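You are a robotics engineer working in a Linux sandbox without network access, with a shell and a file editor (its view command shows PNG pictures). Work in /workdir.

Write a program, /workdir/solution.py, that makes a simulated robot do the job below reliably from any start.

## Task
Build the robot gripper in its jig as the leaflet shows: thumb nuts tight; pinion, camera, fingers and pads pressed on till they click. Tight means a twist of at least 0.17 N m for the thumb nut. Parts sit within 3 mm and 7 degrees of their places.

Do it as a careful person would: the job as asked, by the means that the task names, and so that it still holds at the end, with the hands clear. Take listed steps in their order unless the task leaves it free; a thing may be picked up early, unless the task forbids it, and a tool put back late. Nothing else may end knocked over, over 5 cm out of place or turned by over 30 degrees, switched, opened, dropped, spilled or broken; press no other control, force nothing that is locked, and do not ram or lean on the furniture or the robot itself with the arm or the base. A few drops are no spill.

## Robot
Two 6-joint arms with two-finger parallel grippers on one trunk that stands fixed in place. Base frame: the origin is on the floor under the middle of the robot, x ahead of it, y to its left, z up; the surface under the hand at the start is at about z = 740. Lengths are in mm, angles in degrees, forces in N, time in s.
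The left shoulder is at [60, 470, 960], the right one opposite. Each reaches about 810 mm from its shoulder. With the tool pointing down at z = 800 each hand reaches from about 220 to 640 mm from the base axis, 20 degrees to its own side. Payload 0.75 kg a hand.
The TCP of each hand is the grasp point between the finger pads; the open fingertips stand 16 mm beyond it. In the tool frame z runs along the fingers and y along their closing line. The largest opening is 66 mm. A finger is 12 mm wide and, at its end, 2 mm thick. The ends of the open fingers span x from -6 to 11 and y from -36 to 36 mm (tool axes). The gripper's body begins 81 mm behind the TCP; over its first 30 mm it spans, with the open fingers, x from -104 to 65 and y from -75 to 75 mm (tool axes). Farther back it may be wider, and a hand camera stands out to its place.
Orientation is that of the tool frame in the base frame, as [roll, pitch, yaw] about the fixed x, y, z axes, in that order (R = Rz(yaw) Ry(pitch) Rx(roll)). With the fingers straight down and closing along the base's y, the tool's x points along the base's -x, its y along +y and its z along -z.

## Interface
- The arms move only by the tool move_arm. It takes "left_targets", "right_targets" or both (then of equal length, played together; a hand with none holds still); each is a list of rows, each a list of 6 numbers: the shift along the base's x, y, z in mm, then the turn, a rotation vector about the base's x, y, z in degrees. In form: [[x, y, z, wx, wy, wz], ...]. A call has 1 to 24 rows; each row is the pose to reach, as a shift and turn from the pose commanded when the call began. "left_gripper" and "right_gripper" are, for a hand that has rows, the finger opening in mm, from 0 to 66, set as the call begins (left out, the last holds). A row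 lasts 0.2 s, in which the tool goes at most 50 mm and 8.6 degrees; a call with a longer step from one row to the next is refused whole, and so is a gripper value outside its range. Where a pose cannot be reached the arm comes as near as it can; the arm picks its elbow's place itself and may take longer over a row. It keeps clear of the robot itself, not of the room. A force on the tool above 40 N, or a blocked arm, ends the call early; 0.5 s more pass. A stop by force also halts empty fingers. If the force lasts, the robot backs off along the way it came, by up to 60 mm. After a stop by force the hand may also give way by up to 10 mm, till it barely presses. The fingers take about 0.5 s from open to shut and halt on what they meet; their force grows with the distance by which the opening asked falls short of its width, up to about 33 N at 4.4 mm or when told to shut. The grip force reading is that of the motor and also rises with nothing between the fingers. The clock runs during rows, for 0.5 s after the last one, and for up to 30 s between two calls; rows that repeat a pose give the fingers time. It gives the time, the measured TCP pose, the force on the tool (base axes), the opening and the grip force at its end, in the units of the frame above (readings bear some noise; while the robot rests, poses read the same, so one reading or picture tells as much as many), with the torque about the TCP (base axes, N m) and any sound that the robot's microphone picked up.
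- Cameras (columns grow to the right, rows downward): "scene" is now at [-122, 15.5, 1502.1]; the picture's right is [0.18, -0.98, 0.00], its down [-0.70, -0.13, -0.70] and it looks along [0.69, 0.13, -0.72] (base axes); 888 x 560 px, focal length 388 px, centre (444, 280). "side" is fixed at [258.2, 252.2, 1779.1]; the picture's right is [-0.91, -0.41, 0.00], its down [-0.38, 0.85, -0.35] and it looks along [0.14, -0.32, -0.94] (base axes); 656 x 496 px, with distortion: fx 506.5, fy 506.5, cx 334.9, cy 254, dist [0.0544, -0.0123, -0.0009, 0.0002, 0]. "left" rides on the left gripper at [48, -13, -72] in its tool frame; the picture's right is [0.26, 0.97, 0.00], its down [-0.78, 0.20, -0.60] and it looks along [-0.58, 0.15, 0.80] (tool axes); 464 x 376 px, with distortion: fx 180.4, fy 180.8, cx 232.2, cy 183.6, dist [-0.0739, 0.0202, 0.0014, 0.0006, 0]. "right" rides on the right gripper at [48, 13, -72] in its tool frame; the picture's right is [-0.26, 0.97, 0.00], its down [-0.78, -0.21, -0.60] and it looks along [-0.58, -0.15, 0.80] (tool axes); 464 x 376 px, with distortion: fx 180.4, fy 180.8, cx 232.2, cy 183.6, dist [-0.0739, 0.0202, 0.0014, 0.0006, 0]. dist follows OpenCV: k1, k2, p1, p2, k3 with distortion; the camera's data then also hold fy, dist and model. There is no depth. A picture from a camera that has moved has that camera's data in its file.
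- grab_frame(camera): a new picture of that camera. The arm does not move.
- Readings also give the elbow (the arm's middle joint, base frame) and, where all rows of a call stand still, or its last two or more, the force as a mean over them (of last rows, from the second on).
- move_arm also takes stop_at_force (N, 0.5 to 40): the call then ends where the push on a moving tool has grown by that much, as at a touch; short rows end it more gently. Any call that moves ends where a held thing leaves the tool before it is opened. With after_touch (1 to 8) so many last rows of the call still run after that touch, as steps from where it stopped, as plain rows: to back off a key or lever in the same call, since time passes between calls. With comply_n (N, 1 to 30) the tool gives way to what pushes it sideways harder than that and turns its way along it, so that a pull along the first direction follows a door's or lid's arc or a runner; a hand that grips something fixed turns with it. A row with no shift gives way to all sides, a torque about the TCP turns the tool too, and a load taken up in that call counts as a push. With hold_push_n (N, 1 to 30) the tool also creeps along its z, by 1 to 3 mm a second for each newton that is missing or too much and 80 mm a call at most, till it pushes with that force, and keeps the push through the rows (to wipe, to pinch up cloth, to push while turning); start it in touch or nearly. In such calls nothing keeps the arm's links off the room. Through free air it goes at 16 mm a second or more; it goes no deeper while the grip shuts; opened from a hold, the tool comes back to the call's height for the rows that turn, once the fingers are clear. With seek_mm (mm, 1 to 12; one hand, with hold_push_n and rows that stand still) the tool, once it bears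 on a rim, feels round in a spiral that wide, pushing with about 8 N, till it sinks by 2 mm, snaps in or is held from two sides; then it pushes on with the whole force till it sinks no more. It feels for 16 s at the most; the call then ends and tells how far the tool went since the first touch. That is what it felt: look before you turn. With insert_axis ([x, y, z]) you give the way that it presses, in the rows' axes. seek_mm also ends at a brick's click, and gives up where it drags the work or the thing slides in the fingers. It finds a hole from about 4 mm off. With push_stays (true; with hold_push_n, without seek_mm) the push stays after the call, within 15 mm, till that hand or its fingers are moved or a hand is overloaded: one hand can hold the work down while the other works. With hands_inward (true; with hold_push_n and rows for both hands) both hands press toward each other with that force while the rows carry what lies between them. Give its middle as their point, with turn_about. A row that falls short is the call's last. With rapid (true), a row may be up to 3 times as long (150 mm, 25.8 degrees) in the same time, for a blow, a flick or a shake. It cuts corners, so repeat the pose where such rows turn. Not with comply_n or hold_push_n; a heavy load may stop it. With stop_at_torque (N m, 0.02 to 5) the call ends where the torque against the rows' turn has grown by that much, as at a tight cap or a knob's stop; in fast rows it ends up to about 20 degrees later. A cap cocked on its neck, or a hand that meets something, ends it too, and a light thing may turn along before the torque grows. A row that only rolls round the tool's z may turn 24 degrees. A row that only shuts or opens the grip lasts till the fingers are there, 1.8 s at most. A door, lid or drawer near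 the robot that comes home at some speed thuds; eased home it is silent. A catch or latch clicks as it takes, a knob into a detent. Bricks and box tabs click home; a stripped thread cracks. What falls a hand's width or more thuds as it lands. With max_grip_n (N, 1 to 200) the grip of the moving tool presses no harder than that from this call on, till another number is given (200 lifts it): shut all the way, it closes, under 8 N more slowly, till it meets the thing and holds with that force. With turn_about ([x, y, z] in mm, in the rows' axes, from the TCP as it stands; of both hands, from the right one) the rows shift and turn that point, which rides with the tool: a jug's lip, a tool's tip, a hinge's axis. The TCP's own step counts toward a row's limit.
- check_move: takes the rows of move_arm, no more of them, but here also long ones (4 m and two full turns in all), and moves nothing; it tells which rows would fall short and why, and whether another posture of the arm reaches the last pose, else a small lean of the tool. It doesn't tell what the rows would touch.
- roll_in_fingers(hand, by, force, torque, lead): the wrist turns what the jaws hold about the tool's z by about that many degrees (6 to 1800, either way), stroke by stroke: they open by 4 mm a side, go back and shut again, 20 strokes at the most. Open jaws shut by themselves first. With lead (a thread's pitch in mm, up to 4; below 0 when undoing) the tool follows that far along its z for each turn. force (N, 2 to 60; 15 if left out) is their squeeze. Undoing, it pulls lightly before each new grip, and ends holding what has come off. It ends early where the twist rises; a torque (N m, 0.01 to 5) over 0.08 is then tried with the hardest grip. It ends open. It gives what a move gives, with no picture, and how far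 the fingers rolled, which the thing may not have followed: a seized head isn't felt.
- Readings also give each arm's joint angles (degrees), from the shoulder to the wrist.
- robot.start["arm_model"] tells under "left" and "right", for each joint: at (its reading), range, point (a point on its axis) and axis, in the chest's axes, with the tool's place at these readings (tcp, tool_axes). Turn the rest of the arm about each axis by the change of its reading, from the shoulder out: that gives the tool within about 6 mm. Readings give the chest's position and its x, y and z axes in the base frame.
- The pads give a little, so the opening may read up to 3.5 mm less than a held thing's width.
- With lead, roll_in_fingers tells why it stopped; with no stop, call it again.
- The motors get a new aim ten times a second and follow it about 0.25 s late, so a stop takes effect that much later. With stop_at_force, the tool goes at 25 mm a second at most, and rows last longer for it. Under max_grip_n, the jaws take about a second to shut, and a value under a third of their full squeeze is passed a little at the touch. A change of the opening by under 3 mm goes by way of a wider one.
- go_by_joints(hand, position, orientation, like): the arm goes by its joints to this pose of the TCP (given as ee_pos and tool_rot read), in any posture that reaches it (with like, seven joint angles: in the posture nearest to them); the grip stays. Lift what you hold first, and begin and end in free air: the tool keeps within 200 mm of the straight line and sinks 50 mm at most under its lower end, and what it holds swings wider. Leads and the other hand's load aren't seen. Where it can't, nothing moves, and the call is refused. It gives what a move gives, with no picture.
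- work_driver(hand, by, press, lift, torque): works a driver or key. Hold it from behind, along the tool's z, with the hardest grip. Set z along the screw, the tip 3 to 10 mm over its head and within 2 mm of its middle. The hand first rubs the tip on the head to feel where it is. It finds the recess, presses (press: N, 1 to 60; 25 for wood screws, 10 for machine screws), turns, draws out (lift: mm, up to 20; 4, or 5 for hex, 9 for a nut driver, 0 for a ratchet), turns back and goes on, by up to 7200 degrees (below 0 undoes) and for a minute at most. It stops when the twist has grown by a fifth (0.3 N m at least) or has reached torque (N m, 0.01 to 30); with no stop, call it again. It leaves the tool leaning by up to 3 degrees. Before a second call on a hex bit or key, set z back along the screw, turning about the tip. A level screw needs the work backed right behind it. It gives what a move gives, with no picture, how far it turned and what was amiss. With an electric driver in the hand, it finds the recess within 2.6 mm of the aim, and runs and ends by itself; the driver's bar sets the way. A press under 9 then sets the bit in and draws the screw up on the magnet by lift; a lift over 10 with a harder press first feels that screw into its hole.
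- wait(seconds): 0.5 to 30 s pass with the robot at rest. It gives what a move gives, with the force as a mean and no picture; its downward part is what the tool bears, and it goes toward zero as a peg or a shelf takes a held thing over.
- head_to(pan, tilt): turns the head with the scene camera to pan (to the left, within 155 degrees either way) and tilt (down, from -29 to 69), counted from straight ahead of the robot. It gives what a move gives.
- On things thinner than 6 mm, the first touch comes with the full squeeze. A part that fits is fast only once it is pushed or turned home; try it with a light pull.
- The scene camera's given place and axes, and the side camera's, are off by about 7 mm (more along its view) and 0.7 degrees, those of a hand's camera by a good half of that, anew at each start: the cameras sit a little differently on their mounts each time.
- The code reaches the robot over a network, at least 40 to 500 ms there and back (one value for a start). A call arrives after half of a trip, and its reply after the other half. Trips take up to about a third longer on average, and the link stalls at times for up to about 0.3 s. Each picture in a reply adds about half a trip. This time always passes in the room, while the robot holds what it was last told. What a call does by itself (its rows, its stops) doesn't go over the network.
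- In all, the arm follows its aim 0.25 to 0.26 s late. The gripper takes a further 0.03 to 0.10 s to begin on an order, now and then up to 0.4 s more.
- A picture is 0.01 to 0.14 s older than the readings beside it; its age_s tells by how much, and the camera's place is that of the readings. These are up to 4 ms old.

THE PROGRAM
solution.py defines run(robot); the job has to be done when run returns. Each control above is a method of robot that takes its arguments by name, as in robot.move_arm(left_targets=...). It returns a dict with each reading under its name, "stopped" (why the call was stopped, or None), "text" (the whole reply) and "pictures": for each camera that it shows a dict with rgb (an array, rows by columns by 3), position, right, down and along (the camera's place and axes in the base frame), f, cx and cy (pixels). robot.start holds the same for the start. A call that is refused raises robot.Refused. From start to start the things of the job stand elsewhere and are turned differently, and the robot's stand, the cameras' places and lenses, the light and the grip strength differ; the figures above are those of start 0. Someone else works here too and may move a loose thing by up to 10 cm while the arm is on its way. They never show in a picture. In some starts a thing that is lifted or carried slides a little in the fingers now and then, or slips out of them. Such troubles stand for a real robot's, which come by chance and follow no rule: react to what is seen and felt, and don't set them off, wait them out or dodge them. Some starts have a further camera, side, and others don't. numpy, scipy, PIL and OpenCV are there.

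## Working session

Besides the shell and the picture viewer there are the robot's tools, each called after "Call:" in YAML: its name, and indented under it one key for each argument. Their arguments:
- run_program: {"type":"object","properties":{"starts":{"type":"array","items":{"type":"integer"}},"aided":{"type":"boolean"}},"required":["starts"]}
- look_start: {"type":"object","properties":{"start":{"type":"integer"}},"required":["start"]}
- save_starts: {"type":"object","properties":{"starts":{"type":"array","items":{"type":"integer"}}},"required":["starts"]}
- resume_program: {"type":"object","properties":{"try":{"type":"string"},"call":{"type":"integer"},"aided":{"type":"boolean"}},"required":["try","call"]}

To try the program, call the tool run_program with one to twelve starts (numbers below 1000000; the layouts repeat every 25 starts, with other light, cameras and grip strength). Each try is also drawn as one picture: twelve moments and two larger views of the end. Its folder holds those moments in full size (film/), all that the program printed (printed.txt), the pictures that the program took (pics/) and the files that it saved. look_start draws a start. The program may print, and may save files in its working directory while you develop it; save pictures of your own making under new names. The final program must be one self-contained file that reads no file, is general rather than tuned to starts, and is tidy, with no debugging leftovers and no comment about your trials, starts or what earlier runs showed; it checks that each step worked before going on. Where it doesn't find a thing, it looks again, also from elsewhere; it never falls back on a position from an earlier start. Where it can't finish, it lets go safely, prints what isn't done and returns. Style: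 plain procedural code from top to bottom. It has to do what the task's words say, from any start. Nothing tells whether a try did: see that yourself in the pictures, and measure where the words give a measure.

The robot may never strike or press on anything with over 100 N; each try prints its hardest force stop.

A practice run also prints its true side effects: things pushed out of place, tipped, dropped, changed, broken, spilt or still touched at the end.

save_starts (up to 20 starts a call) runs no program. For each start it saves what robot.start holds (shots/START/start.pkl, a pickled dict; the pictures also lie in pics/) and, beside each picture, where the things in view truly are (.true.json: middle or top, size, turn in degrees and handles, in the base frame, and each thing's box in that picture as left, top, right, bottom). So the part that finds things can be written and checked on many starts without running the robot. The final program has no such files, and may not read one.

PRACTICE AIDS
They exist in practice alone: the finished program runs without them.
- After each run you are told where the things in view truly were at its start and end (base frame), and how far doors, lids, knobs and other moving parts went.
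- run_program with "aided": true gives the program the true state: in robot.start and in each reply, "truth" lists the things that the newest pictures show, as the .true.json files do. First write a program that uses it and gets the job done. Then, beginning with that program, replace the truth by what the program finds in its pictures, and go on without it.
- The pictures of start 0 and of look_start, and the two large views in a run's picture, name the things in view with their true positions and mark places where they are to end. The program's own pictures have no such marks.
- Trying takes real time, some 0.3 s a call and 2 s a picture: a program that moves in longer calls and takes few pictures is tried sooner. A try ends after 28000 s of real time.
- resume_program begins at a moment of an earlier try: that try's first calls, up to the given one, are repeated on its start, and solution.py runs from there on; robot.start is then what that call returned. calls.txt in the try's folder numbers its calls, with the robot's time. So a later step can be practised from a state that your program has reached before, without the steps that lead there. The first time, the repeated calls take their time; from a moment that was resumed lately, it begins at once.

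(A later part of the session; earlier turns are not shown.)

Call:
run_program:
  starts: [312,313,314,315,316,317,318,319,320,321,322,323]
  aided: false

```text
start 312: the program ran to its end; ended at 2665 s after 1512 calls; force stops 0; side effects: none; picture: runs/042_start312/film.png
truly, at the start (base frame, mm): servo motor middle [367.0, 169.0, 767.0], turned -93.0 degrees; motor controller middle [447.0, 317.0, 760.0], turned -61.0 degrees; battery pack middle [330.0, 282.0, 760.0], turned -127.0 degrees; guide deck middle [520.0, 299.0, 751.0], turned -95.0 degrees; slotted cover middle [630.0, 329.0, 748.0], turned -82.0 degrees; orange rack bar middle [323.0, -93.0, 757.0], turned -70.0 degrees; steel roller middle [436.0, -90.0, 745.0], turned -97.0 degrees; cover spacer middle [496.0, -233.0, 746.0], turned -122.0 degrees; blue rack bar middle [451.0, -243.0, 757.0], turned -90.0 degrees; steel roller middle [532.0, -109.0, 745.0], turned -94.0 degrees; cover spacer middle [391.0, -180.0, 746.0], turned -63.0 degrees; brass pinion middle [364.0, 396.0, 745.0], turned -108.0 degrees; thumb nut middle [456.0, -21.0, 751.0], turned -126.0 degrees; thumb nut middle [607.0, -222.0, 751.0], turned -100.0 degrees; palm camera middle [609.0, -160.0, 749.0], turned -87.0 degrees; orange finger middle [558.0, -234.0, 770.0], turned -111.0 degrees
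truly, at the end (base frame, mm): servo motor middle [556.0, 45.0, 779.0], turned -90.0 degrees; motor controller middle [556.0, 1.0, 772.0], turned 90.0 degrees; battery pack middle [556.0, 86.0, 772.0], turned 90.0 degrees; guide deck middle [556.0, 35.0, 795.0], turned -90.0 degrees; slotted cover middle [556.0, 35.0, 816.0], turned -90.0 degrees; orange rack bar middle [561.0, 26.0, 813.0], turned -90.0 degrees; steel roller middle [533.0, 35.0, 801.0], turned -22.0 degrees; cover spacer middle [556.0, -37.0, 802.0], turned -154.0 degrees; blue rack bar middle [552.0, 46.0, 813.0], turned 90.0 degrees; steel roller middle [580.0, 35.0, 801.0], turned 8.0 degrees; brass pinion middle [556.0, 35.0, 802.0], turned 168.0 degrees; thumb nut middle [556.0, 108.0, 827.0], turned -118.0 degrees; thumb nut middle [556.0, -36.0, 827.0], turned -63.0 degrees; palm camera middle [556.0, 35.0, 826.0], turned -18.0 degrees; orange finger middle [557.0, -2.0, 847.0], turned -89.0 degrees; blue finger middle [557.0, 74.0, 847.0], turned 90.0 degrees
A thumb nut is tight at 0.32 N m.
A thumb nut is tight at 0.45 N m.
The gripper is built.

start 313: the program ran to its end; ended at 2834 s after 1605 calls; force stops 0; side effects: none; picture: runs/042_start313/film.png
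truly, at the start (base frame, mm): servo motor middle [428.0, 115.0, 767.0], turned -81.0 degrees; motor controller middle [415.0, 275.0, 760.0], turned -60.0 degrees; battery pack middle [339.0, 363.0, 760.0], turned -74.0 degrees; guide deck middle [573.0, 291.0, 751.0], turned -121.0 degrees; slotted cover middle [701.0, 315.0, 748.0], turned -93.0 degrees; orange rack bar middle [423.0, -163.0, 757.0], turned -106.0 degrees; steel roller middle [431.0, -94.0, 745.0], turned -55.0 degrees; cover spacer middle [627.0, -281.0, 746.0], turned -117.0 degrees; blue rack bar middle [390.0, -289.0, 757.0], turned -104.0 degrees; steel roller middle [469.0, -69.0, 745.0], turned -84.0 degrees; cover spacer middle [453.0, -299.0, 746.0], turned -112.0 degrees; brass pinion middle [442.0, 468.0, 745.0], turned -61.0 degrees; thumb nut middle [582.0, -120.0, 751.0], turned -92.0 degrees; thumb nut middle [573.0, -185.0, 751.0], turned -75.0 degrees; palm camera middle [660.0, -119.0, 749.0], turned -96.0 degrees; orange finger middle [568.0, -274.0, 770.0], turned -84.0 degrees
truly, at the end (base frame, mm): servo motor middle [555.0, 45.0, 779.0], turned -91.0 degrees; motor controller middle [554.0, 1.0, 772.0], turned -90.0 degrees; battery pack middle [556.0, 86.0, 772.0], turned 89.0 degrees; guide deck middle [555.0, 36.0, 795.0], turned 89.0 degrees; slotted cover middle [555.0, 35.0, 816.0], turned 89.0 degrees; orange rack bar middle [560.0, 25.0, 813.0], turned -90.0 degrees; steel roller middle [531.0, 36.0, 801.0], turned 5.0 degrees; cover spacer middle [555.0, -36.0, 802.0], turned -147.0 degrees; blue rack bar middle [551.0, 45.0, 813.0], turned 89.0 degrees; steel roller middle [578.0, 36.0, 801.0], turned -28.0 degrees; cover spacer middle [556.0, 108.0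, 802.0], turned -66.0 degrees; brass pinion middle [555.0, 35.0, 802.0], turned -152.0 degrees; thumb nut middle [556.0, 107.0, 827.0], turned -123.0 degrees; thumb nut middle [555.0, -37.0, 827.0], turned -43.0 degrees; palm camera middle [555.0, 35.0, 826.0], turned -78.0 degrees; orange finger middle [555.0, -3.0, 847.0], turned -92.0 degrees
A thumb nut is tight at 0.38 N m.
A thumb nut is tight at 0.34 N m.
The gripper is built.

start 314: the program ran to its end; ended at 3342 s after 1672 calls; force stops 0; side effects: none; picture: runs/042_start314/film.png
truly, at the start (base frame, mm): servo motor middle [378.0, 212.0, 767.0], turned -124.0 degrees; motor controller middle [319.0, 264.0, 760.0], turned -91.0 degrees; battery pack middle [551.0, 432.0, 760.0], turned -61.0 degrees; guide deck middle [537.0, 273.0, 751.0], turned -97.0 degrees; slotted cover middle [668.0, 294.0, 748.0], turned -72.0 degrees; orange rack bar middle [349.0, -69.0, 757.0], turned -67.0 degrees; steel roller middle [402.0, -85.0, 745.0], turned -88.0 degrees; cover spacer middle [617.0, -235.0, 746.0], turned -58.0 degrees; blue rack bar middle [473.0, -164.0, 757.0], turned -100.0 degrees; steel roller middle [402.0, -121.0, 745.0], turned -80.0 degrees; cover spacer middle [415.0, -271.0, 746.0], turned -62.0 degrees; brass pinion middle [453.0, 447.0, 745.0], turned -106.0 degrees; thumb nut middle [568.0, -150.0, 751.0], turned -78.0 degrees; thumb nut middle [615.0, -134.0, 751.0], turned -67.0 degrees; palm camera middle [668.0, -125.0, 749.0], turned -94.0 degrees; orange finger middle [570.0, -220.0, 770.0], turned -71.0 degrees
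truly, at the end (base frame, mm): servo motor middle [556.0, 45.0, 779.0], turned -91.0 degrees; motor controller middle [555.0, 1.0, 772.0], turned 90.0 degrees; battery pack middle [556.0, 85.0, 772.0], turned 90.0 degrees; guide deck middle [556.0, 35.0, 795.0], turned -90.0 degrees; slotted cover middle [555.0, 34.0, 816.0], turned -90.0 degrees; orange rack bar middle [561.0, 23.0, 813.0], turned -91.0 degrees; steel roller middle [579.0, 35.0, 801.0], turned -39.0 degrees; cover spacer middle [555.0, -38.0, 802.0], turned -71.0 degrees; blue rack bar middle [550.0, 44.0, 813.0], turned 90.0 degrees; steel roller middle [532.0, 35.0, 801.0], turned -21.0 degrees; cover spacer middle [555.0, 106.0, 802.0], turned -1.0 degrees; brass pinion middle [555.0, 35.0, 802.0], turned 164.0 degrees; thumb nut middle [556.0, 107.0, 827.0], turned -130.0 degrees; thumb nut middle [555.0, -37.0, 827.0], turned -42.0 degrees; palm camera middle [555.0, 34.0, 826.0], turned -74.0 degrees; orange finger middle [555.0, -4.0, 847.0], turned -90.0 degrees
A thumb nut is tight at 0.32 N m.
A thumb nut is tight at 0.30 N m.
The gripper is built.

start 315: the program ran to its end; ended at 3847 s after 1874 calls; force stops 0; side effects: none; picture: runs/042_start315/film.png
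truly, at the start (base frame, mm): servo motor middle [340.0, 93.0, 767.0], turned -122.0 degrees; motor controller middle [404.0, 207.0, 760.0], turned -72.0 degrees; battery pack middle [337.0, 263.0, 760.0], turned -115.0 degrees; guide deck middle [537.0, 336.0, 751.0], turned -96.0 degrees; slotted cover middle [636.0, 259.0, 748.0], turned -89.0 degrees; orange rack bar middle [371.0, -132.0, 757.0], turned -58.0 degrees; steel roller middle [486.0, -164.0, 745.0], turned -101.0 degrees; cover spacer middle [615.0, -261.0, 746.0], turned -119.0 degrees; blue rack bar middle [405.0, -261.0, 757.0], turned -122.0 degrees; steel roller middle [573.0, -240.0, 745.0], turned -63.0 degrees; cover spacer middle [619.0, -210.0, 746.0], turned -124.0 degrees; brass pinion middle [370.0, 456.0, 745.0], turned -114.0 degrees; thumb nut middle [456.0, -59.0, 751.0], turned -82.0 degrees; thumb nut middle [573.0, -172.0, 751.0], turned -77.0 degrees; palm camera middle [649.0, -119.0, 749.0], turned -92.0 degrees; orange finger middle [620.0, -169.0, 770.0], turned -80.0 degrees
truly, at the end (base frame, mm): servo motor middle [556.0, 46.0, 779.0], turned -90.0 degrees; motor controller middle [556.0, 1.0, 772.0], turned 90.0 degrees; battery pack middle [556.0, 85.0, 772.0], turned 90.0 degrees; guide deck middle [556.0, 36.0, 795.0], turned 90.0 degrees; slotted cover middle [556.0, 36.0, 816.0], turned -90.0 degrees; orange rack bar middle [560.0, 25.0, 813.0], turned -90.0 degrees; steel roller middle [579.0, 36.0, 801.0], turned -63.0 degrees; cover spacer middle [556.0, 108.0, 802.0], turned 165.0 degrees; blue rack bar middle [552.0, 45.0, 813.0], turned 89.0 degrees; steel roller middle [532.0, 36.0, 801.0], turned 9.0 degrees; cover spacer middle [556.0, -36.0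, 802.0], turned -116.0 degrees; brass pinion middle [556.0, 36.0, 802.0], turned 145.0 degrees; thumb nut middle [556.0, -37.0, 827.0], turned -38.0 degrees; thumb nut middle [556.0, 107.0, 827.0], turned -164.0 degrees; palm camera middle [556.0, 36.0, 826.0], turned -95.0 degrees; orange finger middle [555.0, -3.0, 847.0], turned -88.0 degrees
Mishap: the roller did not find its place.
Mishap: the palm camera is not where it was.
A thumb nut is tight at 0.30 N m.
A thumb nut is tight at 0.25 N m.
The gripper is built.

start 316: the program ran to its end; ended at 3094 s after 1653 calls; force stops 0; side effects: none; picture: runs/042_start316/film.png
truly, at the start (base frame, mm): servo motor middle [399.0, 164.0, 767.0], turned -82.0 degrees; motor controller middle [454.0, 343.0, 760.0], turned -59.0 degrees; battery pack middle [384.0, 385.0, 760.0], turned -77.0 degrees; guide deck middle [536.0, 351.0, 751.0], turned -88.0 degrees; slotted cover middle [628.0, 284.0, 748.0], turned -93.0 degrees; orange rack bar middle [362.0, -37.0, 757.0], turned -115.0 degrees; steel roller middle [417.0, -22.0, 745.0], turned -115.0 degrees; cover spacer middle [388.0, -170.0, 746.0], turned -88.0 degrees; blue rack bar middle [434.0, -247.0, 757.0], turned -110.0 degrees; steel roller middle [523.0, -118.0, 745.0], turned -83.0 degrees; cover spacer middle [511.0, -225.0, 746.0], turned -109.0 degrees; brass pinion middle [478.0, 457.0, 745.0], turned -94.0 degrees; thumb nut middle [567.0, -145.0, 751.0], turned -65.0 degrees; thumb nut middle [653.0, -71.0, 751.0], turned -75.0 degrees; palm camera middle [651.0, -149.0, 749.0], turned -80.0 degrees; orange finger middle [601.0, -282.0, 770.0], turned -117.0 degrees
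truly, at the end (base frame, mm): servo motor middle [556.0, 46.0, 779.0], turned -90.0 degrees; motor controller middle [555.0, 2.0, 772.0], turned 90.0 degrees; battery pack middle [556.0, 86.0, 772.0], turned 91.0 degrees; guide deck middle [556.0, 36.0, 795.0], turned 90.0 degrees; slotted cover middle [556.0, 36.0, 816.0], turned -90.0 degrees; orange rack bar middle [561.0, 26.0, 813.0], turned -90.0 degrees; cover spacer middle [555.0, -37.0, 802.0], turned -153.0 degrees; blue rack bar middle [551.0, 45.0, 813.0], turned 90.0 degrees; steel roller middle [579.0, 36.0, 801.0], turned -126.0 degrees; cover spacer middle [556.0, 107.0, 802.0], turned -62.0 degrees; brass pinion middle [556.0, 36.0, 802.0], turned 175.0 degrees; thumb nut middle [555.0, 108.0, 827.0], turned -48.0 degrees; thumb nut middle [555.0, -36.0, 827.0], turned -87.0 degrees; palm camera middle [556.0, 36.0, 826.0], turned -41.0 degrees; orange finger middle [556.0, -2.0, 847.0], turned -90.0 degrees; blue finger middle [556.0, 73.0, 847.0], turned 89.0 degrees
A thumb nut is tight at 0.29 N m.
Mishap: the thumb nut is not on its stud.
A thumb nut is tight at 0.29 N m.
The gripper is built.

start 317: the program ran to its end; ended at 3053 s after 1663 calls; force stops 0; side effects: none; picture: runs/042_start317/film.png
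truly, at the start (base frame, mm): servo motor middle [434.0, 206.0, 767.0], turned -80.0 degrees; motor controller middle [394.0, 267.0, 760.0], turned -75.0 degrees; battery pack middle [349.0, 379.0, 760.0], turned -55.0 degrees; guide deck middle [512.0, 309.0, 751.0], turned -92.0 degrees; slotted cover middle [629.0, 332.0, 748.0], turned -91.0 degrees; orange rack bar middle [361.0, -73.0, 757.0], turned -53.0 degrees; steel roller middle [601.0, -162.0, 745.0], turned -91.0 degrees; cover spacer middle [569.0, -252.0, 746.0], turned -95.0 degrees; blue rack bar middle [388.0, -270.0, 757.0], turned -96.0 degrees; steel roller middle [471.0, -185.0, 745.0], turned -75.0 degrees; cover spacer middle [502.0, -236.0, 746.0], turned -82.0 degrees; brass pinion middle [447.0, 335.0, 745.0], turned -129.0 degrees; thumb nut middle [576.0, -117.0, 751.0], turned -94.0 degrees; thumb nut middle [553.0, -208.0, 751.0], turned -107.0 degrees; palm camera middle [634.0, -126.0, 749.0], turned -85.0 degrees; orange finger middle [561.0, -288.0, 770.0], turned -91.0 degrees
truly, at the end (base frame, mm): servo motor middle [555.0, 45.0, 779.0], turned -91.0 degrees; motor controller middle [556.0, 1.0, 772.0], turned 90.0 degrees; battery pack middle [556.0, 85.0, 772.0], turned 90.0 degrees; guide deck middle [556.0, 35.0, 795.0], turned 90.0 degrees; slotted cover middle [555.0, 36.0, 816.0], turned -90.0 degrees; orange rack bar middle [561.0, 26.0, 813.0], turned -91.0 degrees; steel roller middle [532.0, 36.0, 801.0], turned -61.0 degrees; cover spacer middle [555.0, -37.0, 802.0], turned -11.0 degrees; blue rack bar middle [551.0, 45.0, 813.0], turned 91.0 degrees; steel roller middle [579.0, 36.0, 801.0], turned 12.0 degrees; cover spacer middle [556.0, 107.0, 802.0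], turned -64.0 degrees; brass pinion middle [555.0, 35.0, 802.0], turned 152.0 degrees; thumb nut middle [555.0, 107.0, 827.0], turned -170.0 degrees; thumb nut middle [555.0, -37.0, 827.0], turned -149.0 degrees; palm camera middle [555.0, 36.0, 826.0], turned -46.0 degrees; orange finger middle [555.0, -2.0, 847.0], turned -91.0 degrees
A thumb nut is tight at 0.31 N m.
A thumb nut is tight at 0.32 N m.
The gripper is built.

start 318: the program ran to its end; ended at 2731 s after 1571 calls; force stops 0; side effects: none; picture: runs/042_start318/film.png
truly, at the start (base frame, mm): servo motor middle [368.0, 113.0, 767.0], turned -110.0 degrees; motor controller middle [446.0, 231.0, 760.0], turned -76.0 degrees; battery pack middle [375.0, 296.0, 760.0], turned -90.0 degrees; guide deck middle [533.0, 305.0, 751.0], turned -88.0 degrees; slotted cover middle [642.0, 289.0, 748.0], turned -75.0 degrees; orange rack bar middle [317.0, -96.0, 757.0], turned -94.0 degrees; steel roller middle [395.0, -12.0, 745.0], turned -92.0 degrees; cover spacer middle [497.0, -129.0, 746.0], turned -82.0 degrees; blue rack bar middle [425.0, -288.0, 757.0], turned -85.0 degrees; steel roller middle [444.0, -214.0, 745.0], turned -113.0 degrees; cover spacer middle [486.0, -244.0, 746.0], turned -103.0 degrees; brass pinion middle [334.0, 359.0, 745.0], turned -53.0 degrees; thumb nut middle [594.0, -150.0, 751.0], turned -56.0 degrees; thumb nut middle [565.0, -224.0, 751.0], turned -85.0 degrees; palm camera middle [652.0, -166.0, 749.0], turned -95.0 degrees; orange finger middle [601.0, -268.0, 770.0], turned -61.0 degrees
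truly, at the end (base frame, mm): servo motor middle [556.0, 44.0, 779.0], turned -90.0 degrees; motor controller middle [555.0, 0.0, 772.0], turned -90.0 degrees; battery pack middle [556.0, 84.0, 772.0], turned 90.0 degrees; guide deck middle [556.0, 34.0, 795.0], turned -90.0 degrees; slotted cover middle [556.0, 34.0, 816.0], turned -90.0 degrees; orange rack bar middle [561.0, 23.0, 813.0], turned -90.0 degrees; steel roller middle [579.0, 34.0, 801.0], turned -121.0 degrees; cover spacer middle [556.0, 106.0, 802.0], turned -68.0 degrees; blue rack bar middle [551.0, 44.0, 813.0], turned 89.0 degrees; steel roller middle [532.0, 34.0, 801.0], turned -172.0 degrees; cover spacer middle [555.0, -38.0, 802.0], turned -132.0 degrees; brass pinion middle [556.0, 34.0, 802.0], turned -144.0 degrees; thumb nut middle [556.0, -38.0, 827.0], turned -17.0 degrees; thumb nut middle [556.0, 106.0, 827.0], turned -170.0 degrees; palm camera middle [556.0, 34.0, 826.0], turned -56.0 degrees; orange finger middle [556.0, -5.0, 847.0], turned -88.0 degrees
A thumb nut is tight at 0.38 N m.
A thumb nut is tight at 0.27 N m.
The gripper is built.

start 319: the program ran to its end; ended at 3472 s after 1713 calls; force stops 0; side effects: none; picture: runs/042_start319/film.png
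truly, at the start (base frame, mm): servo motor middle [376.0, 205.0, 767.0], turned -108.0 degrees; motor controller middle [358.0, 294.0, 760.0], turned -118.0 degrees; battery pack middle [342.0, 373.0, 760.0], turned -127.0 degrees; guide deck middle [524.0, 287.0, 751.0], turned -91.0 degrees; slotted cover middle [624.0, 333.0, 748.0], turned -87.0 degrees; orange rack bar middle [366.0, -147.0, 757.0], turned -66.0 degrees; steel roller middle [460.0, -87.0, 745.0], turned -74.0 degrees; cover spacer middle [511.0, -155.0, 746.0], turned -96.0 degrees; blue rack bar middle [389.0, -281.0, 757.0], turned -96.0 degrees; steel roller middle [416.0, -174.0, 745.0], turned -56.0 degrees; cover spacer middle [479.0, -284.0, 746.0], turned -67.0 degrees; brass pinion middle [565.0, 505.0, 745.0], turned -87.0 degrees; thumb nut middle [599.0, -154.0, 751.0], turned -90.0 degrees; thumb nut middle [596.0, -205.0, 751.0], turned -84.0 degrees; palm camera middle [555.0, -129.0, 749.0], turned -109.0 degrees; orange finger middle [616.0, -246.0, 770.0], turned -84.0 degrees
truly, at the end (base frame, mm): servo motor middle [555.0, 44.0, 779.0], turned -90.0 degrees; motor controller middle [554.0, 0.0, 772.0], turned 90.0 degrees; battery pack middle [554.0, 85.0, 772.0], turned 90.0 degrees; guide deck middle [555.0, 34.0, 795.0], turned -90.0 degrees; slotted cover middle [555.0, 35.0, 816.0], turned -90.0 degrees; orange rack bar middle [561.0, 25.0, 813.0], turned -90.0 degrees; steel roller middle [531.0, 34.0, 801.0], turned -25.0 degrees; cover spacer middle [555.0, -38.0, 802.0], turned -68.0 degrees; blue rack bar middle [550.0, 45.0, 813.0], turned 90.0 degrees; steel roller middle [579.0, 34.0, 801.0], turned 10.0 degrees; cover spacer middle [555.0, 107.0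, 802.0], turned 170.0 degrees; brass pinion middle [555.0, 34.0, 802.0], turned -169.0 degrees; thumb nut middle [554.0, 106.0, 827.0], turned -135.0 degrees; thumb nut middle [554.0, -38.0, 827.0], turned -13.0 degrees; palm camera middle [555.0, 35.0, 826.0], turned -63.0 degrees; orange finger middle [555.0, -3.0, 847.0], turned -90.0 degrees
Mishap: the thumb nut slipped out.
A thumb nut is tight at 0.40 N m.
A thumb nut is tight at 0.35 N m.
The gripper is built.

start 320: the program ran to its end; ended at 3314 s after 1866 calls; force stops 0; side effects: none; picture: runs/042_start320/film.png
truly, at the start (base frame, mm): servo motor middle [427.0, 183.0, 767.0], turned -104.0 degrees; motor controller middle [334.0, 190.0, 760.0], turned -62.0 degrees; battery pack middle [321.0, 252.0, 760.0], turned -84.0 degrees; guide deck middle [521.0, 300.0, 751.0], turned -99.0 degrees; slotted cover middle [627.0, 255.0, 748.0], turned -92.0 degrees; orange rack bar middle [459.0, -169.0, 757.0], turned -57.0 degrees; steel roller middle [397.0, -93.0, 745.0], turned -58.0 degrees; cover spacer middle [422.0, -275.0, 746.0], turned -59.0 degrees; blue rack bar middle [308.0, -175.0, 757.0], turned -112.0 degrees; steel roller middle [514.0, -182.0, 745.0], turned -88.0 degrees; cover spacer middle [635.0, -269.0, 746.0], turned -92.0 degrees; brass pinion middle [518.0, 441.0, 745.0], turned -124.0 degrees; thumb nut middle [467.0, -92.0, 751.0], turned -64.0 degrees; thumb nut middle [573.0, -211.0, 751.0], turned -111.0 degrees; palm camera middle [647.0, -38.0, 749.0], turned -76.0 degrees; orange finger middle [609.0, -145.0, 770.0], turned -57.0 degrees
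truly, at the end (base frame, mm): servo motor middle [556.0, 45.0, 779.0], turned -90.0 degrees; motor controller middle [556.0, 1.0, 772.0], turned 90.0 degrees; battery pack middle [555.0, 85.0, 772.0], turned 90.0 degrees; guide deck middle [556.0, 35.0, 795.0], turned -90.0 degrees; slotted cover middle [556.0, 35.0, 816.0], turned -90.0 degrees; orange rack bar middle [561.0, 25.0, 813.0], turned -89.0 degrees; steel roller middle [580.0, 36.0, 801.0], turned -17.0 degrees; blue rack bar middle [552.0, 45.0, 813.0], turned 90.0 degrees; steel roller middle [533.0, 35.0, 801.0], turned -147.0 degrees; cover spacer middle [556.0, -37.0, 802.0], turned -52.0 degrees; brass pinion middle [556.0, 35.0, 802.0], turned 164.0 degrees; thumb nut middle [556.0, -37.0, 827.0], turned -23.0 degrees; thumb nut middle [556.0, 107.0, 827.0], turned -68.0 degrees; palm camera middle [556.0, 35.0, 826.0], turned -78.0 degrees; orange finger middle [557.0, -3.0, 847.0], turned -89.0 degrees; blue finger middle [557.0, 73.0, 847.0], turned 91.0 degrees
Mishap: the roller did not find its place.
Mishap: no grip brings the palm camera to its place.
A thumb nut is tight at 0.34 N m.
A thumb nut is tight at 0.29 N m.
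The gripper is built.

start 321: the program ran to its end; ended at 3560 s after 1597 calls; force stops 0; side effects: none; picture: runs/042_start321/film.png
truly, at the start (base frame, mm): servo motor middle [459.0, 253.0, 767.0], turned -104.0 degrees; motor controller middle [343.0, 303.0, 760.0], turned -117.0 degrees; battery pack middle [402.0, 399.0, 760.0], turned -77.0 degrees; guide deck middle [538.0, 306.0, 751.0], turned -95.0 degrees; slotted cover middle [647.0, 322.0, 748.0], turned -108.0 degrees; orange rack bar middle [355.0, -108.0, 757.0], turned -83.0 degrees; steel roller middle [635.0, -170.0, 745.0], turned -66.0 degrees; cover spacer middle [475.0, -221.0, 746.0], turned -85.0 degrees; blue rack bar middle [352.0, -273.0, 757.0], turned -63.0 degrees; steel roller middle [527.0, -159.0, 745.0], turned -64.0 degrees; cover spacer middle [468.0, -183.0, 746.0], turned -58.0 degrees; brass pinion middle [505.0, 494.0, 745.0], turned -60.0 degrees; thumb nut middle [582.0, -142.0, 751.0], turned -58.0 degrees; thumb nut middle [573.0, -208.0, 751.0], turned -111.0 degrees; palm camera middle [650.0, -67.0, 749.0], turned -102.0 degrees; orange finger middle [565.0, -267.0, 770.0], turned -97.0 degrees
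truly, at the end (base frame, mm): servo motor middle [556.0, 44.0, 779.0], turned -90.0 degrees; motor controller middle [556.0, 0.0, 772.0], turned 90.0 degrees; battery pack middle [556.0, 84.0, 772.0], turned 90.0 degrees; guide deck middle [556.0, 34.0, 795.0], turned -90.0 degrees; slotted cover middle [555.0, 34.0, 816.0], turned 90.0 degrees; orange rack bar middle [561.0, 24.0, 813.0], turned -91.0 degrees; steel roller middle [533.0, 34.0, 801.0], turned -37.0 degrees; cover spacer middle [555.0, -38.0, 802.0], turned -116.0 degrees; blue rack bar middle [552.0, 44.0, 813.0], turned 90.0 degrees; steel roller middle [580.0, 34.0, 801.0], turned -83.0 degrees; cover spacer middle [556.0, 106.0, 802.0], turned 15.0 degrees; brass pinion middle [556.0, 34.0, 802.0], turned -150.0 degrees; thumb nut middle [555.0, 106.0, 827.0], turned -102.0 degrees; thumb nut middle [555.0, -38.0, 827.0], turned -69.0 degrees; palm camera middle [555.0, 34.0, 826.0], turned -105.0 degrees; orange finger middle [556.0, -4.0, 847.0], turned -90.0 degrees
A thumb nut is tight at 0.28 N m.
A thumb nut is tight at 0.37 N m.
The gripper is built.

start 322: the program ran to its end; ended at 3161 s after 1682 calls; force stops 0; side effects: none; picture: runs/042_start322/film.png
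truly, at the start (base frame, mm): servo motor middle [458.0, 175.0, 767.0], turned -75.0 degrees; motor controller middle [521.0, 203.0, 760.0], turned -91.0 degrees; battery pack middle [416.0, 351.0, 760.0], turned -96.0 degrees; guide deck middle [542.0, 323.0, 751.0], turned -109.0 degrees; slotted cover middle [659.0, 352.0, 748.0], turned -99.0 degrees; orange rack bar middle [421.0, -73.0, 757.0], turned -125.0 degrees; steel roller middle [552.0, -125.0, 745.0], turned -109.0 degrees; cover spacer middle [501.0, -208.0, 746.0], turned -101.0 degrees; blue rack bar middle [410.0, -238.0, 757.0], turned -107.0 degrees; steel roller middle [462.0, -167.0, 745.0], turned -74.0 degrees; cover spacer middle [503.0, -255.0, 746.0], turned -114.0 degrees; brass pinion middle [420.0, 486.0, 745.0], turned -95.0 degrees; thumb nut middle [602.0, -145.0, 751.0], turned -86.0 degrees; thumb nut middle [588.0, -216.0, 751.0], turned -89.0 degrees; palm camera middle [664.0, -123.0, 749.0], turned -80.0 degrees; orange finger middle [620.0, -272.0, 770.0], turned -88.0 degrees
truly, at the end (base frame, mm): servo motor middle [556.0, 45.0, 779.0], turned -90.0 degrees; motor controller middle [556.0, 1.0, 772.0], turned -90.0 degrees; battery pack middle [556.0, 86.0, 772.0], turned 90.0 degrees; guide deck middle [556.0, 34.0, 795.0], turned 90.0 degrees; slotted cover middle [556.0, 34.0, 816.0], turned -90.0 degrees; orange rack bar middle [561.0, 24.0, 813.0], turned -90.0 degrees; steel roller middle [579.0, 34.0, 801.0], turned -120.0 degrees; cover spacer middle [556.0, -38.0, 802.0], turned -131.0 degrees; blue rack bar middle [551.0, 44.0, 813.0], turned 90.0 degrees; steel roller middle [533.0, 34.0, 801.0], turned -126.0 degrees; cover spacer middle [556.0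, 106.0, 802.0], turned 25.0 degrees; brass pinion middle [556.0, 35.0, 802.0], turned -178.0 degrees; thumb nut middle [556.0, -37.0, 827.0], turned -42.0 degrees; thumb nut middle [556.0, 107.0, 827.0], turned -73.0 degrees; palm camera middle [556.0, 34.0, 826.0], turned -60.0 degrees; orange finger middle [556.0, -4.0, 847.0], turned -90.0 degrees
Mishap: the cover slipped out.
A thumb nut is tight at 0.34 N m.
A thumb nut is tight at 0.29 N m.
The gripper is built.

start 323: the program ran to its end; ended at 2875 s after 1616 calls; force stops 0; side effects: none; picture: runs/042_start323/film.png
truly, at the start (base frame, mm): servo motor middle [389.0, 113.0, 767.0], turned -94.0 degrees; motor controller middle [335.0, 206.0, 760.0], turned -105.0 degrees; battery pack middle [440.0, 387.0, 760.0], turned -116.0 degrees; guide deck middle [555.0, 333.0, 751.0], turned -78.0 degrees; slotted cover middle [697.0, 338.0, 748.0], turned -99.0 degrees; orange rack bar middle [346.0, -70.0, 757.0], turned -120.0 degrees; steel roller middle [458.0, -46.0, 745.0], turned -62.0 degrees; cover spacer middle [505.0, -180.0, 746.0], turned -107.0 degrees; blue rack bar middle [340.0, -262.0, 757.0], turned -86.0 degrees; steel roller middle [442.0, -195.0, 745.0], turned -105.0 degrees; cover spacer middle [487.0, -295.0, 746.0], turned -69.0 degrees; brass pinion middle [361.0, 463.0, 745.0], turned -109.0 degrees; thumb nut middle [468.0, -97.0, 751.0], turned -68.0 degrees; thumb nut middle [577.0, -130.0, 751.0], turned -76.0 degrees; palm camera middle [659.0, -159.0, 749.0], turned -79.0 degrees; orange finger middle [600.0, -172.0, 770.0], turned -85.0 degrees
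truly, at the end (base frame, mm): motor controller middle [556.0, 1.0, 772.0], turned 90.0 degrees; battery pack middle [555.0, 85.0, 772.0], turned 90.0 degrees; guide deck middle [556.0, 34.0, 795.0], turned -90.0 degrees; slotted cover middle [556.0, 34.0, 816.0], turned -90.0 degrees; orange rack bar middle [560.0, 25.0, 813.0], turned -89.0 degrees; steel roller middle [532.0, 35.0, 801.0], turned -29.0 degrees; cover spacer middle [555.0, 107.0, 802.0], turned -37.0 degrees; blue rack bar middle [550.0, 45.0, 813.0], turned 90.0 degrees; steel roller middle [579.0, 35.0, 801.0], turned -98.0 degrees; cover spacer middle [555.0, -38.0, 802.0], turned -175.0 degrees; brass pinion middle [556.0, 35.0, 802.0], turned -117.0 degrees; thumb nut middle [555.0, -37.0, 827.0], turned -29.0 degrees; thumb nut middle [555.0, 107.0, 827.0], turned -80.0 degrees; palm camera middle [556.0, 34.0, 826.0], turned -38.0 degrees; orange finger middle [556.0, -3.0, 847.0], turned -88.0 degrees; blue finger middle [555.0, 73.0, 847.0], turned 90.0 degrees
Mishap: the pinion slipped out.
A thumb nut is tight at 0.29 N m.
A thumb nut is tight at 0.27 N m.
The gripper is built.
```

```bash
cd /workdir; cat dev/ends.py; python dev/ends.py 036 "(0,1,2,4,8,9,11)"; cp /tmp/m.png /tmp/m36.png; python dev/ends.py 042 "(0,1,2,4,8,9,11)"
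```

```text
"""ends.py BATCH : the last hand pictures of each try, cropped about the build"""
import sys,glob,json,re,cv2,numpy as np
tiles=[]
for d in sorted(glob.glob(f'/workdir/runs/{sys.argv[1]}_start*')):
    P=sorted(glob.glob(d+'/pics/*.png'),key=lambda p:int(re.search(r'(\d+)_\w+\.png',p).group(1)))
    for p in P[-2:]:
        j=json.load(open(p[:-3]+'json'));im=cv2.imread(p)
        R=np.array([j['right'],j['down'],j['along']]);y=-65 if int(d.split('start')[1])%25 in eval(sys.argv[2]) else 35
        c=R@(np.array([555,y,835])-j['position']);u,v=c[:2]/c[2]*j['f']+[j['cx'],j['cy']];s=c[2]/j['f']*1.5
        t=cv2.warpAffine(im,np.array([[s,0,160-s*u],[0,s,130-s*v]]),(320,260),flags=cv2.INTER_CUBIC)
        cv2.putText(t,d.split('start')[1]+' '+p.split('/')[-1][:-4],(3,14),0,.45,(0,255,255),1);tiles.append(t)
while len(tiles)%6:tiles.append(0*tiles[0])
cv2.imwrite('/tmp/m.png',np.vstack([np.hstack(tiles[i:i+6]) for i in range(0,len(tiles),6)]))
```

View /tmp/m.png

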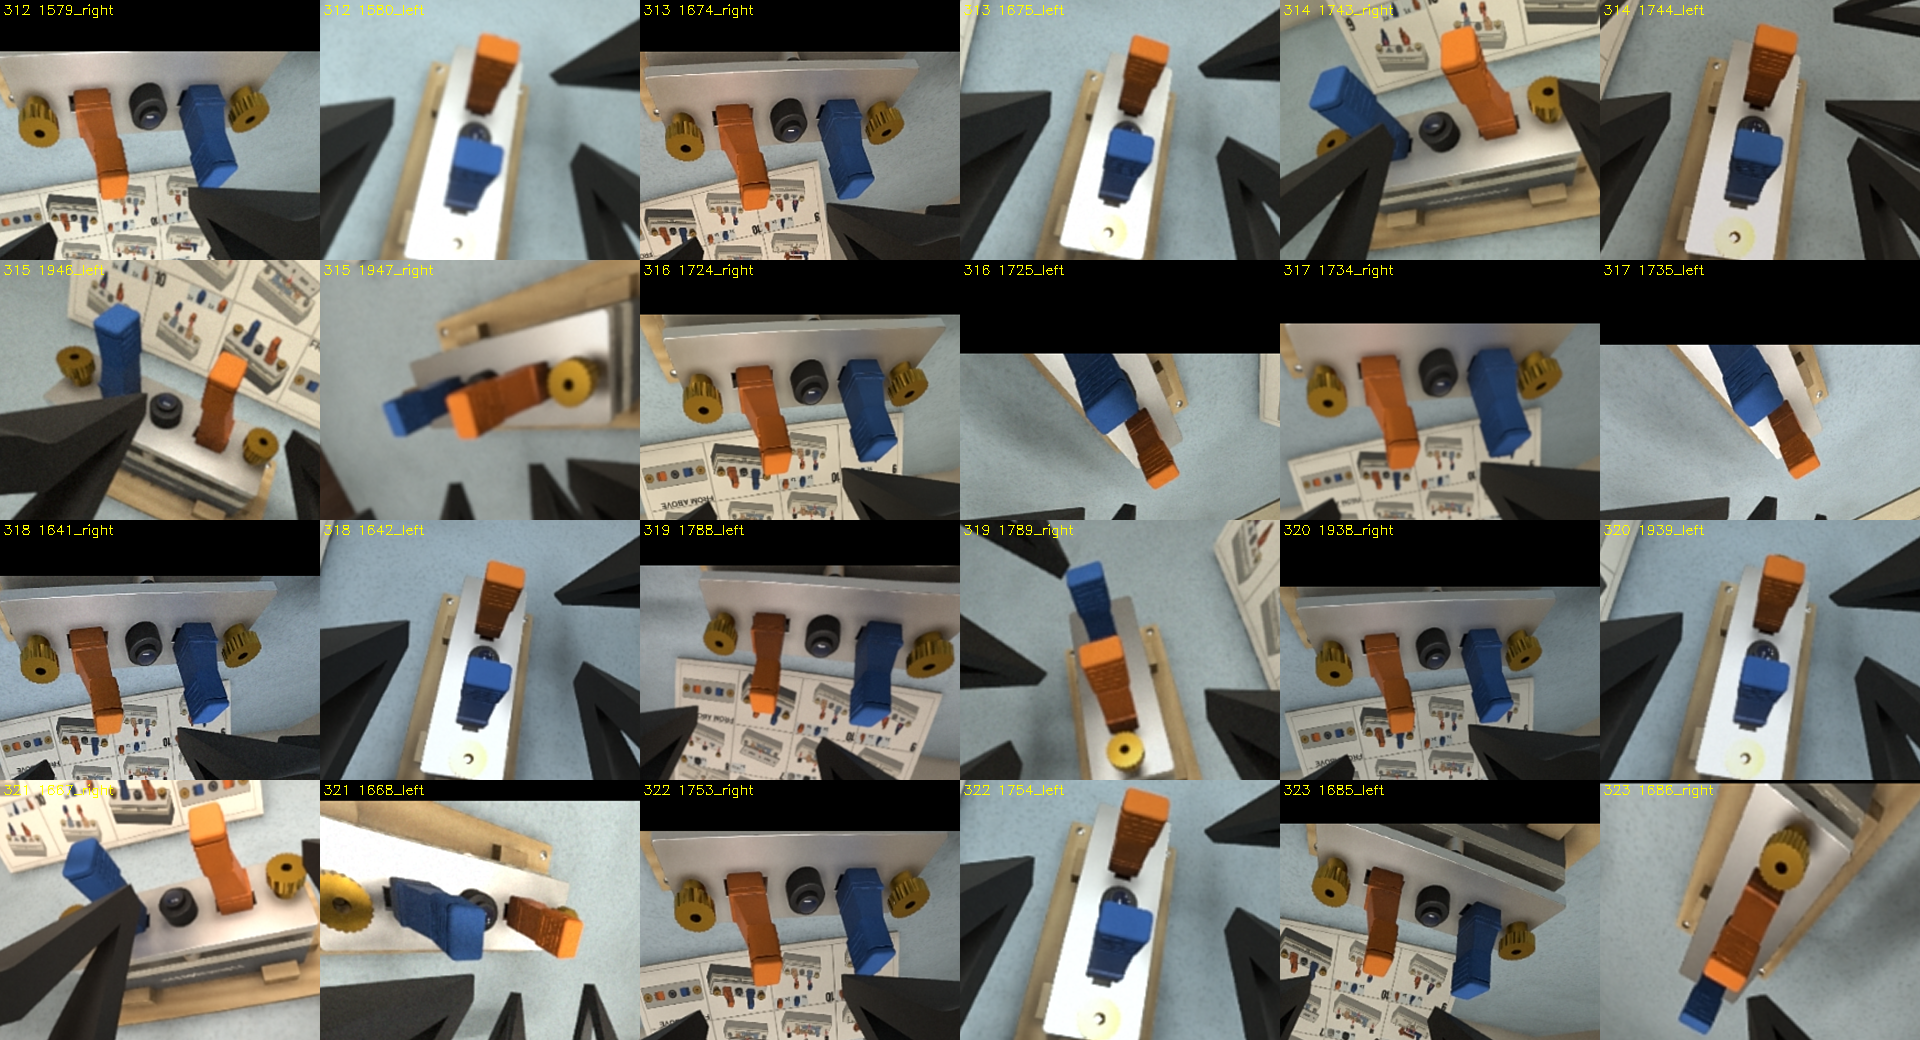

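View /tmp/m36.png

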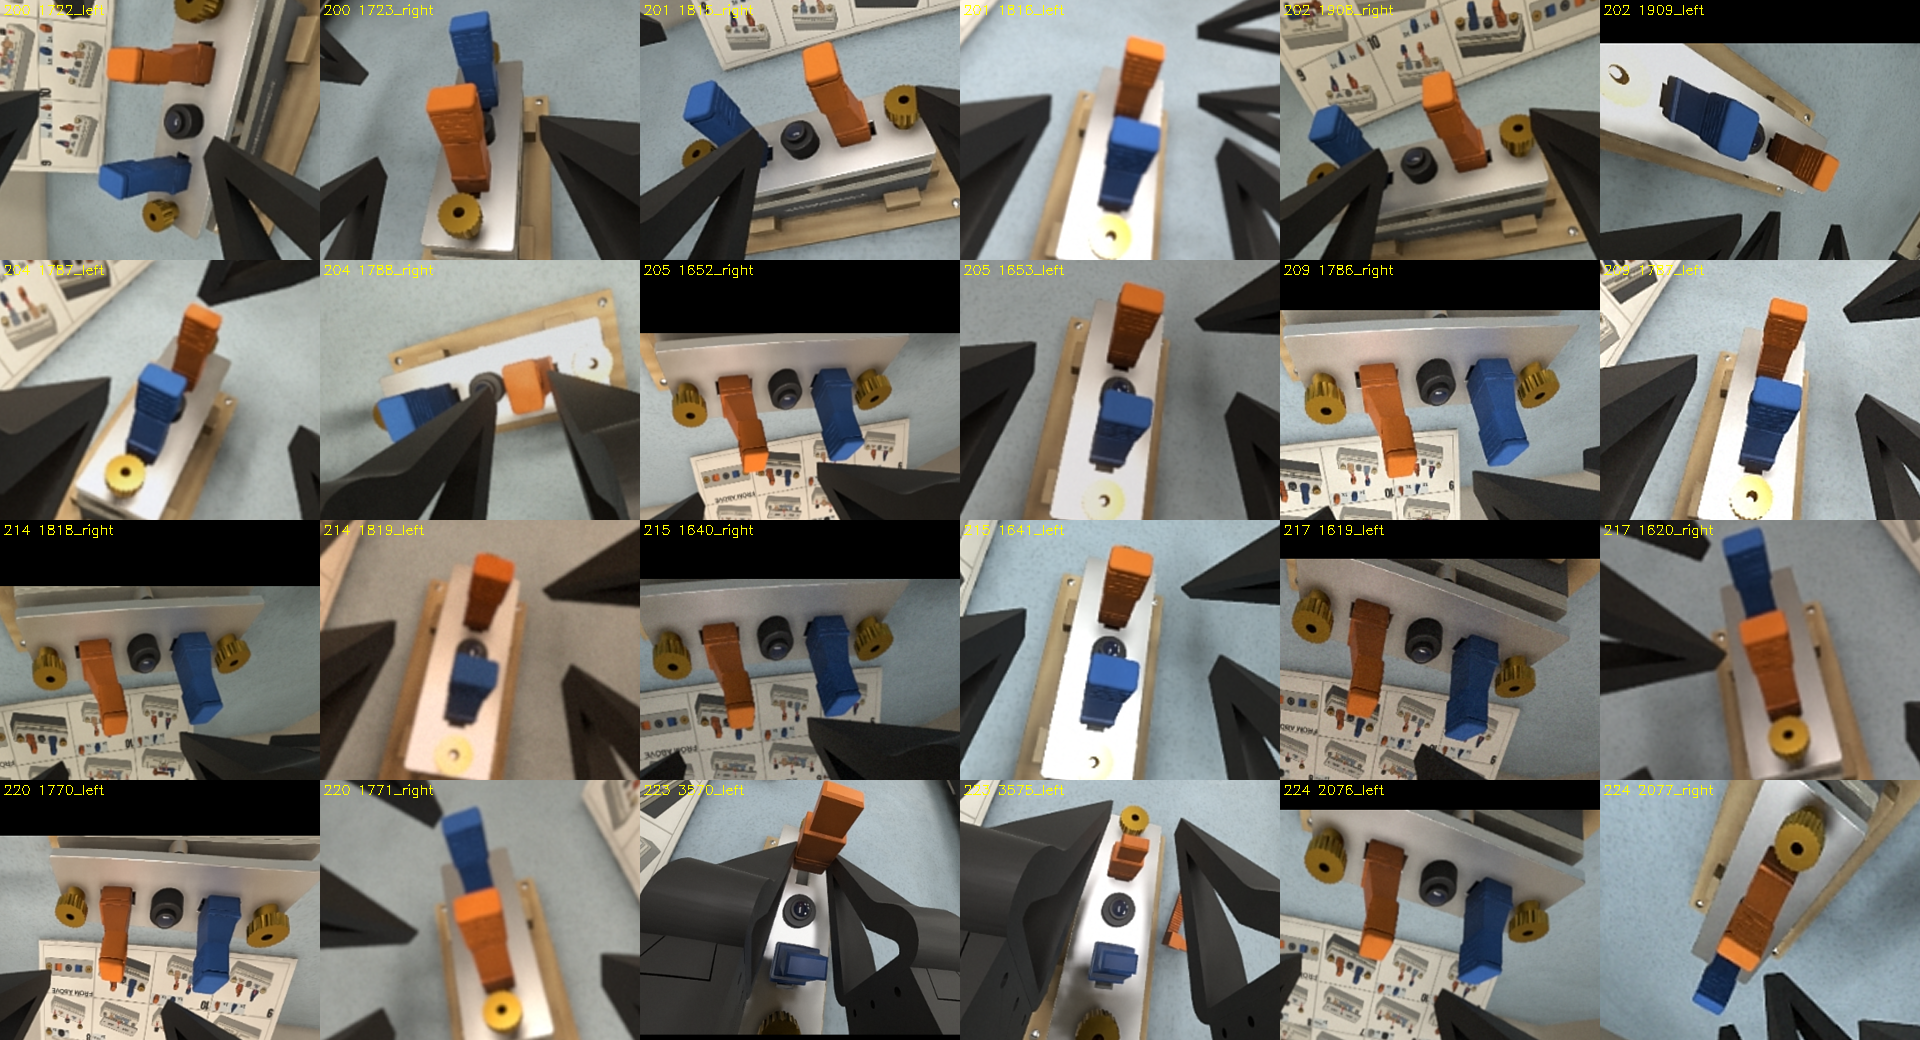

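```bash
cd /workdir && cmp solution.py dev/final_042.py && grep -n -i -E "open\(|pickle|truth|log\(|log\.|said\(|import |trial|debug|TODO|start [0-9]" solution.py | grep -v "np.log"; sed -n 1,22p solution.py; grep -n "^\s*#" solution.py | cut -c1-150 | head -70; grep -n "print(" solution.py
```

```text
2:import contextlib
3:import functools
4:import itertools
5:from types import SimpleNamespace
7:import cv2
8:import numpy as np
9:from scipy.linalg import block_diag
10:from scipy.spatial import ConvexHull
11:from scipy.spatial.transform import Rotation
"""Builds the robot gripper in its jig, step by step as the leaflet shows."""
import contextlib
import functools
import itertools
from types import SimpleNamespace

import cv2
import numpy as np
from scipy.linalg import block_diag
from scipy.spatial import ConvexHull
from scipy.spatial.transform import Rotation


class Record(SimpleNamespace):
    """Named fields; two records are equal only if they are the same one."""
    __eq__, __ne__, __hash__ = object.__eq__, object.__ne__, object.__hash__


class Trouble(Exception):
    """A step did not work."""


31:# ---------------------------------------------------------------- poses
103:# ---------------------------------------------------------------- shapes made of convex solids
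165:    # An edge along which two solids of one stuff lie flush does not show.
179:    # Probes are the points by which a shape is painted and tested for room.
222:# ---------------------------------------------------------------- the robot's hand, the jig and the parts
336:# The turn about its upright axis after which a part is the same again; 0 for round parts.
374:# ---------------------------------------------------------------- pictures
542:# ---------------------------------------------------------------- the arms' geometry
602:# ---------------------------------------------------------------- what is known of the world
603:#
604:# Every body hangs on a parent: the table, the housing, a tool. One Kalman filter holds how
605:# unsure each of these poses is, together with each arm's errors: six joint offsets, six
606:# flexes under its own weight and three link lengths.
736:# ---------------------------------------------------------------- moving the arms
737:#
738:# A joint sags under the arm's weight and sticks within a band about its aim, so each aim is
739:# set off by that much from the angle that is wanted. A push is asked for by a further offset.
874:    # A turn of under half a degree is ignored unless it comes by way of a larger one.
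948:# ---------------------------------------------------------------- looking
979:    # Blur makes an outline look a little wider or narrower, and no model is exact.
1047:# ---------------------------------------------------------------- finding parts by colour and shape
1241:# ---------------------------------------------------------------- room for the hands
1397:# ---------------------------------------------------------------- choosing grips
1398:#
1399:# A hand can only reach the jig with its fingers leaning. Where no one grip suits both the place
1400:# of a part and its seat, the part is set down on the table and gripped anew, by either hand.
1402:# Where the fingertips take a part: how far along its x, how far ahead and how high they are, the heading
1403:# along which the jaws lie, the part's width there, and a drawback. Makeshift grips only bring it nearer.
1583:# ---------------------------------------------------------------- the leaflet's steps
1584:#
1585:# Each part in its order: the part that guides it; its x, y, z and turn on that one; how high above
1586:# this seat it meets its guide; how far it may slide down by itself; and how it is made fast.
1644:# ---------------------------------------------------------------- looking for parts
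1733:# ---------------------------------------------------------------- taking and setting down
1843:# ---------------------------------------------------------------- looking at the work
1931:# ---------------------------------------------------------------- fitting a part
2087:# ---------------------------------------------------------------- screwing
2158:# ---------------------------------------------------------------- getting ready
2255:# ---------------------------------------------------------------- the job
2332:            # A cover that fell off or did not go on may have upset the racks.
2155:    print(f"A thumb nut is tight at {max(peaks):.2f} N m.")
2345:            print(f"Mishap: {trouble}.")
2363:        print("The gripper is built.")
2365:        print(f"Stopped: {trouble}. Not done:", ", ".join(part.kind for part in world.parts if not part.built))
```

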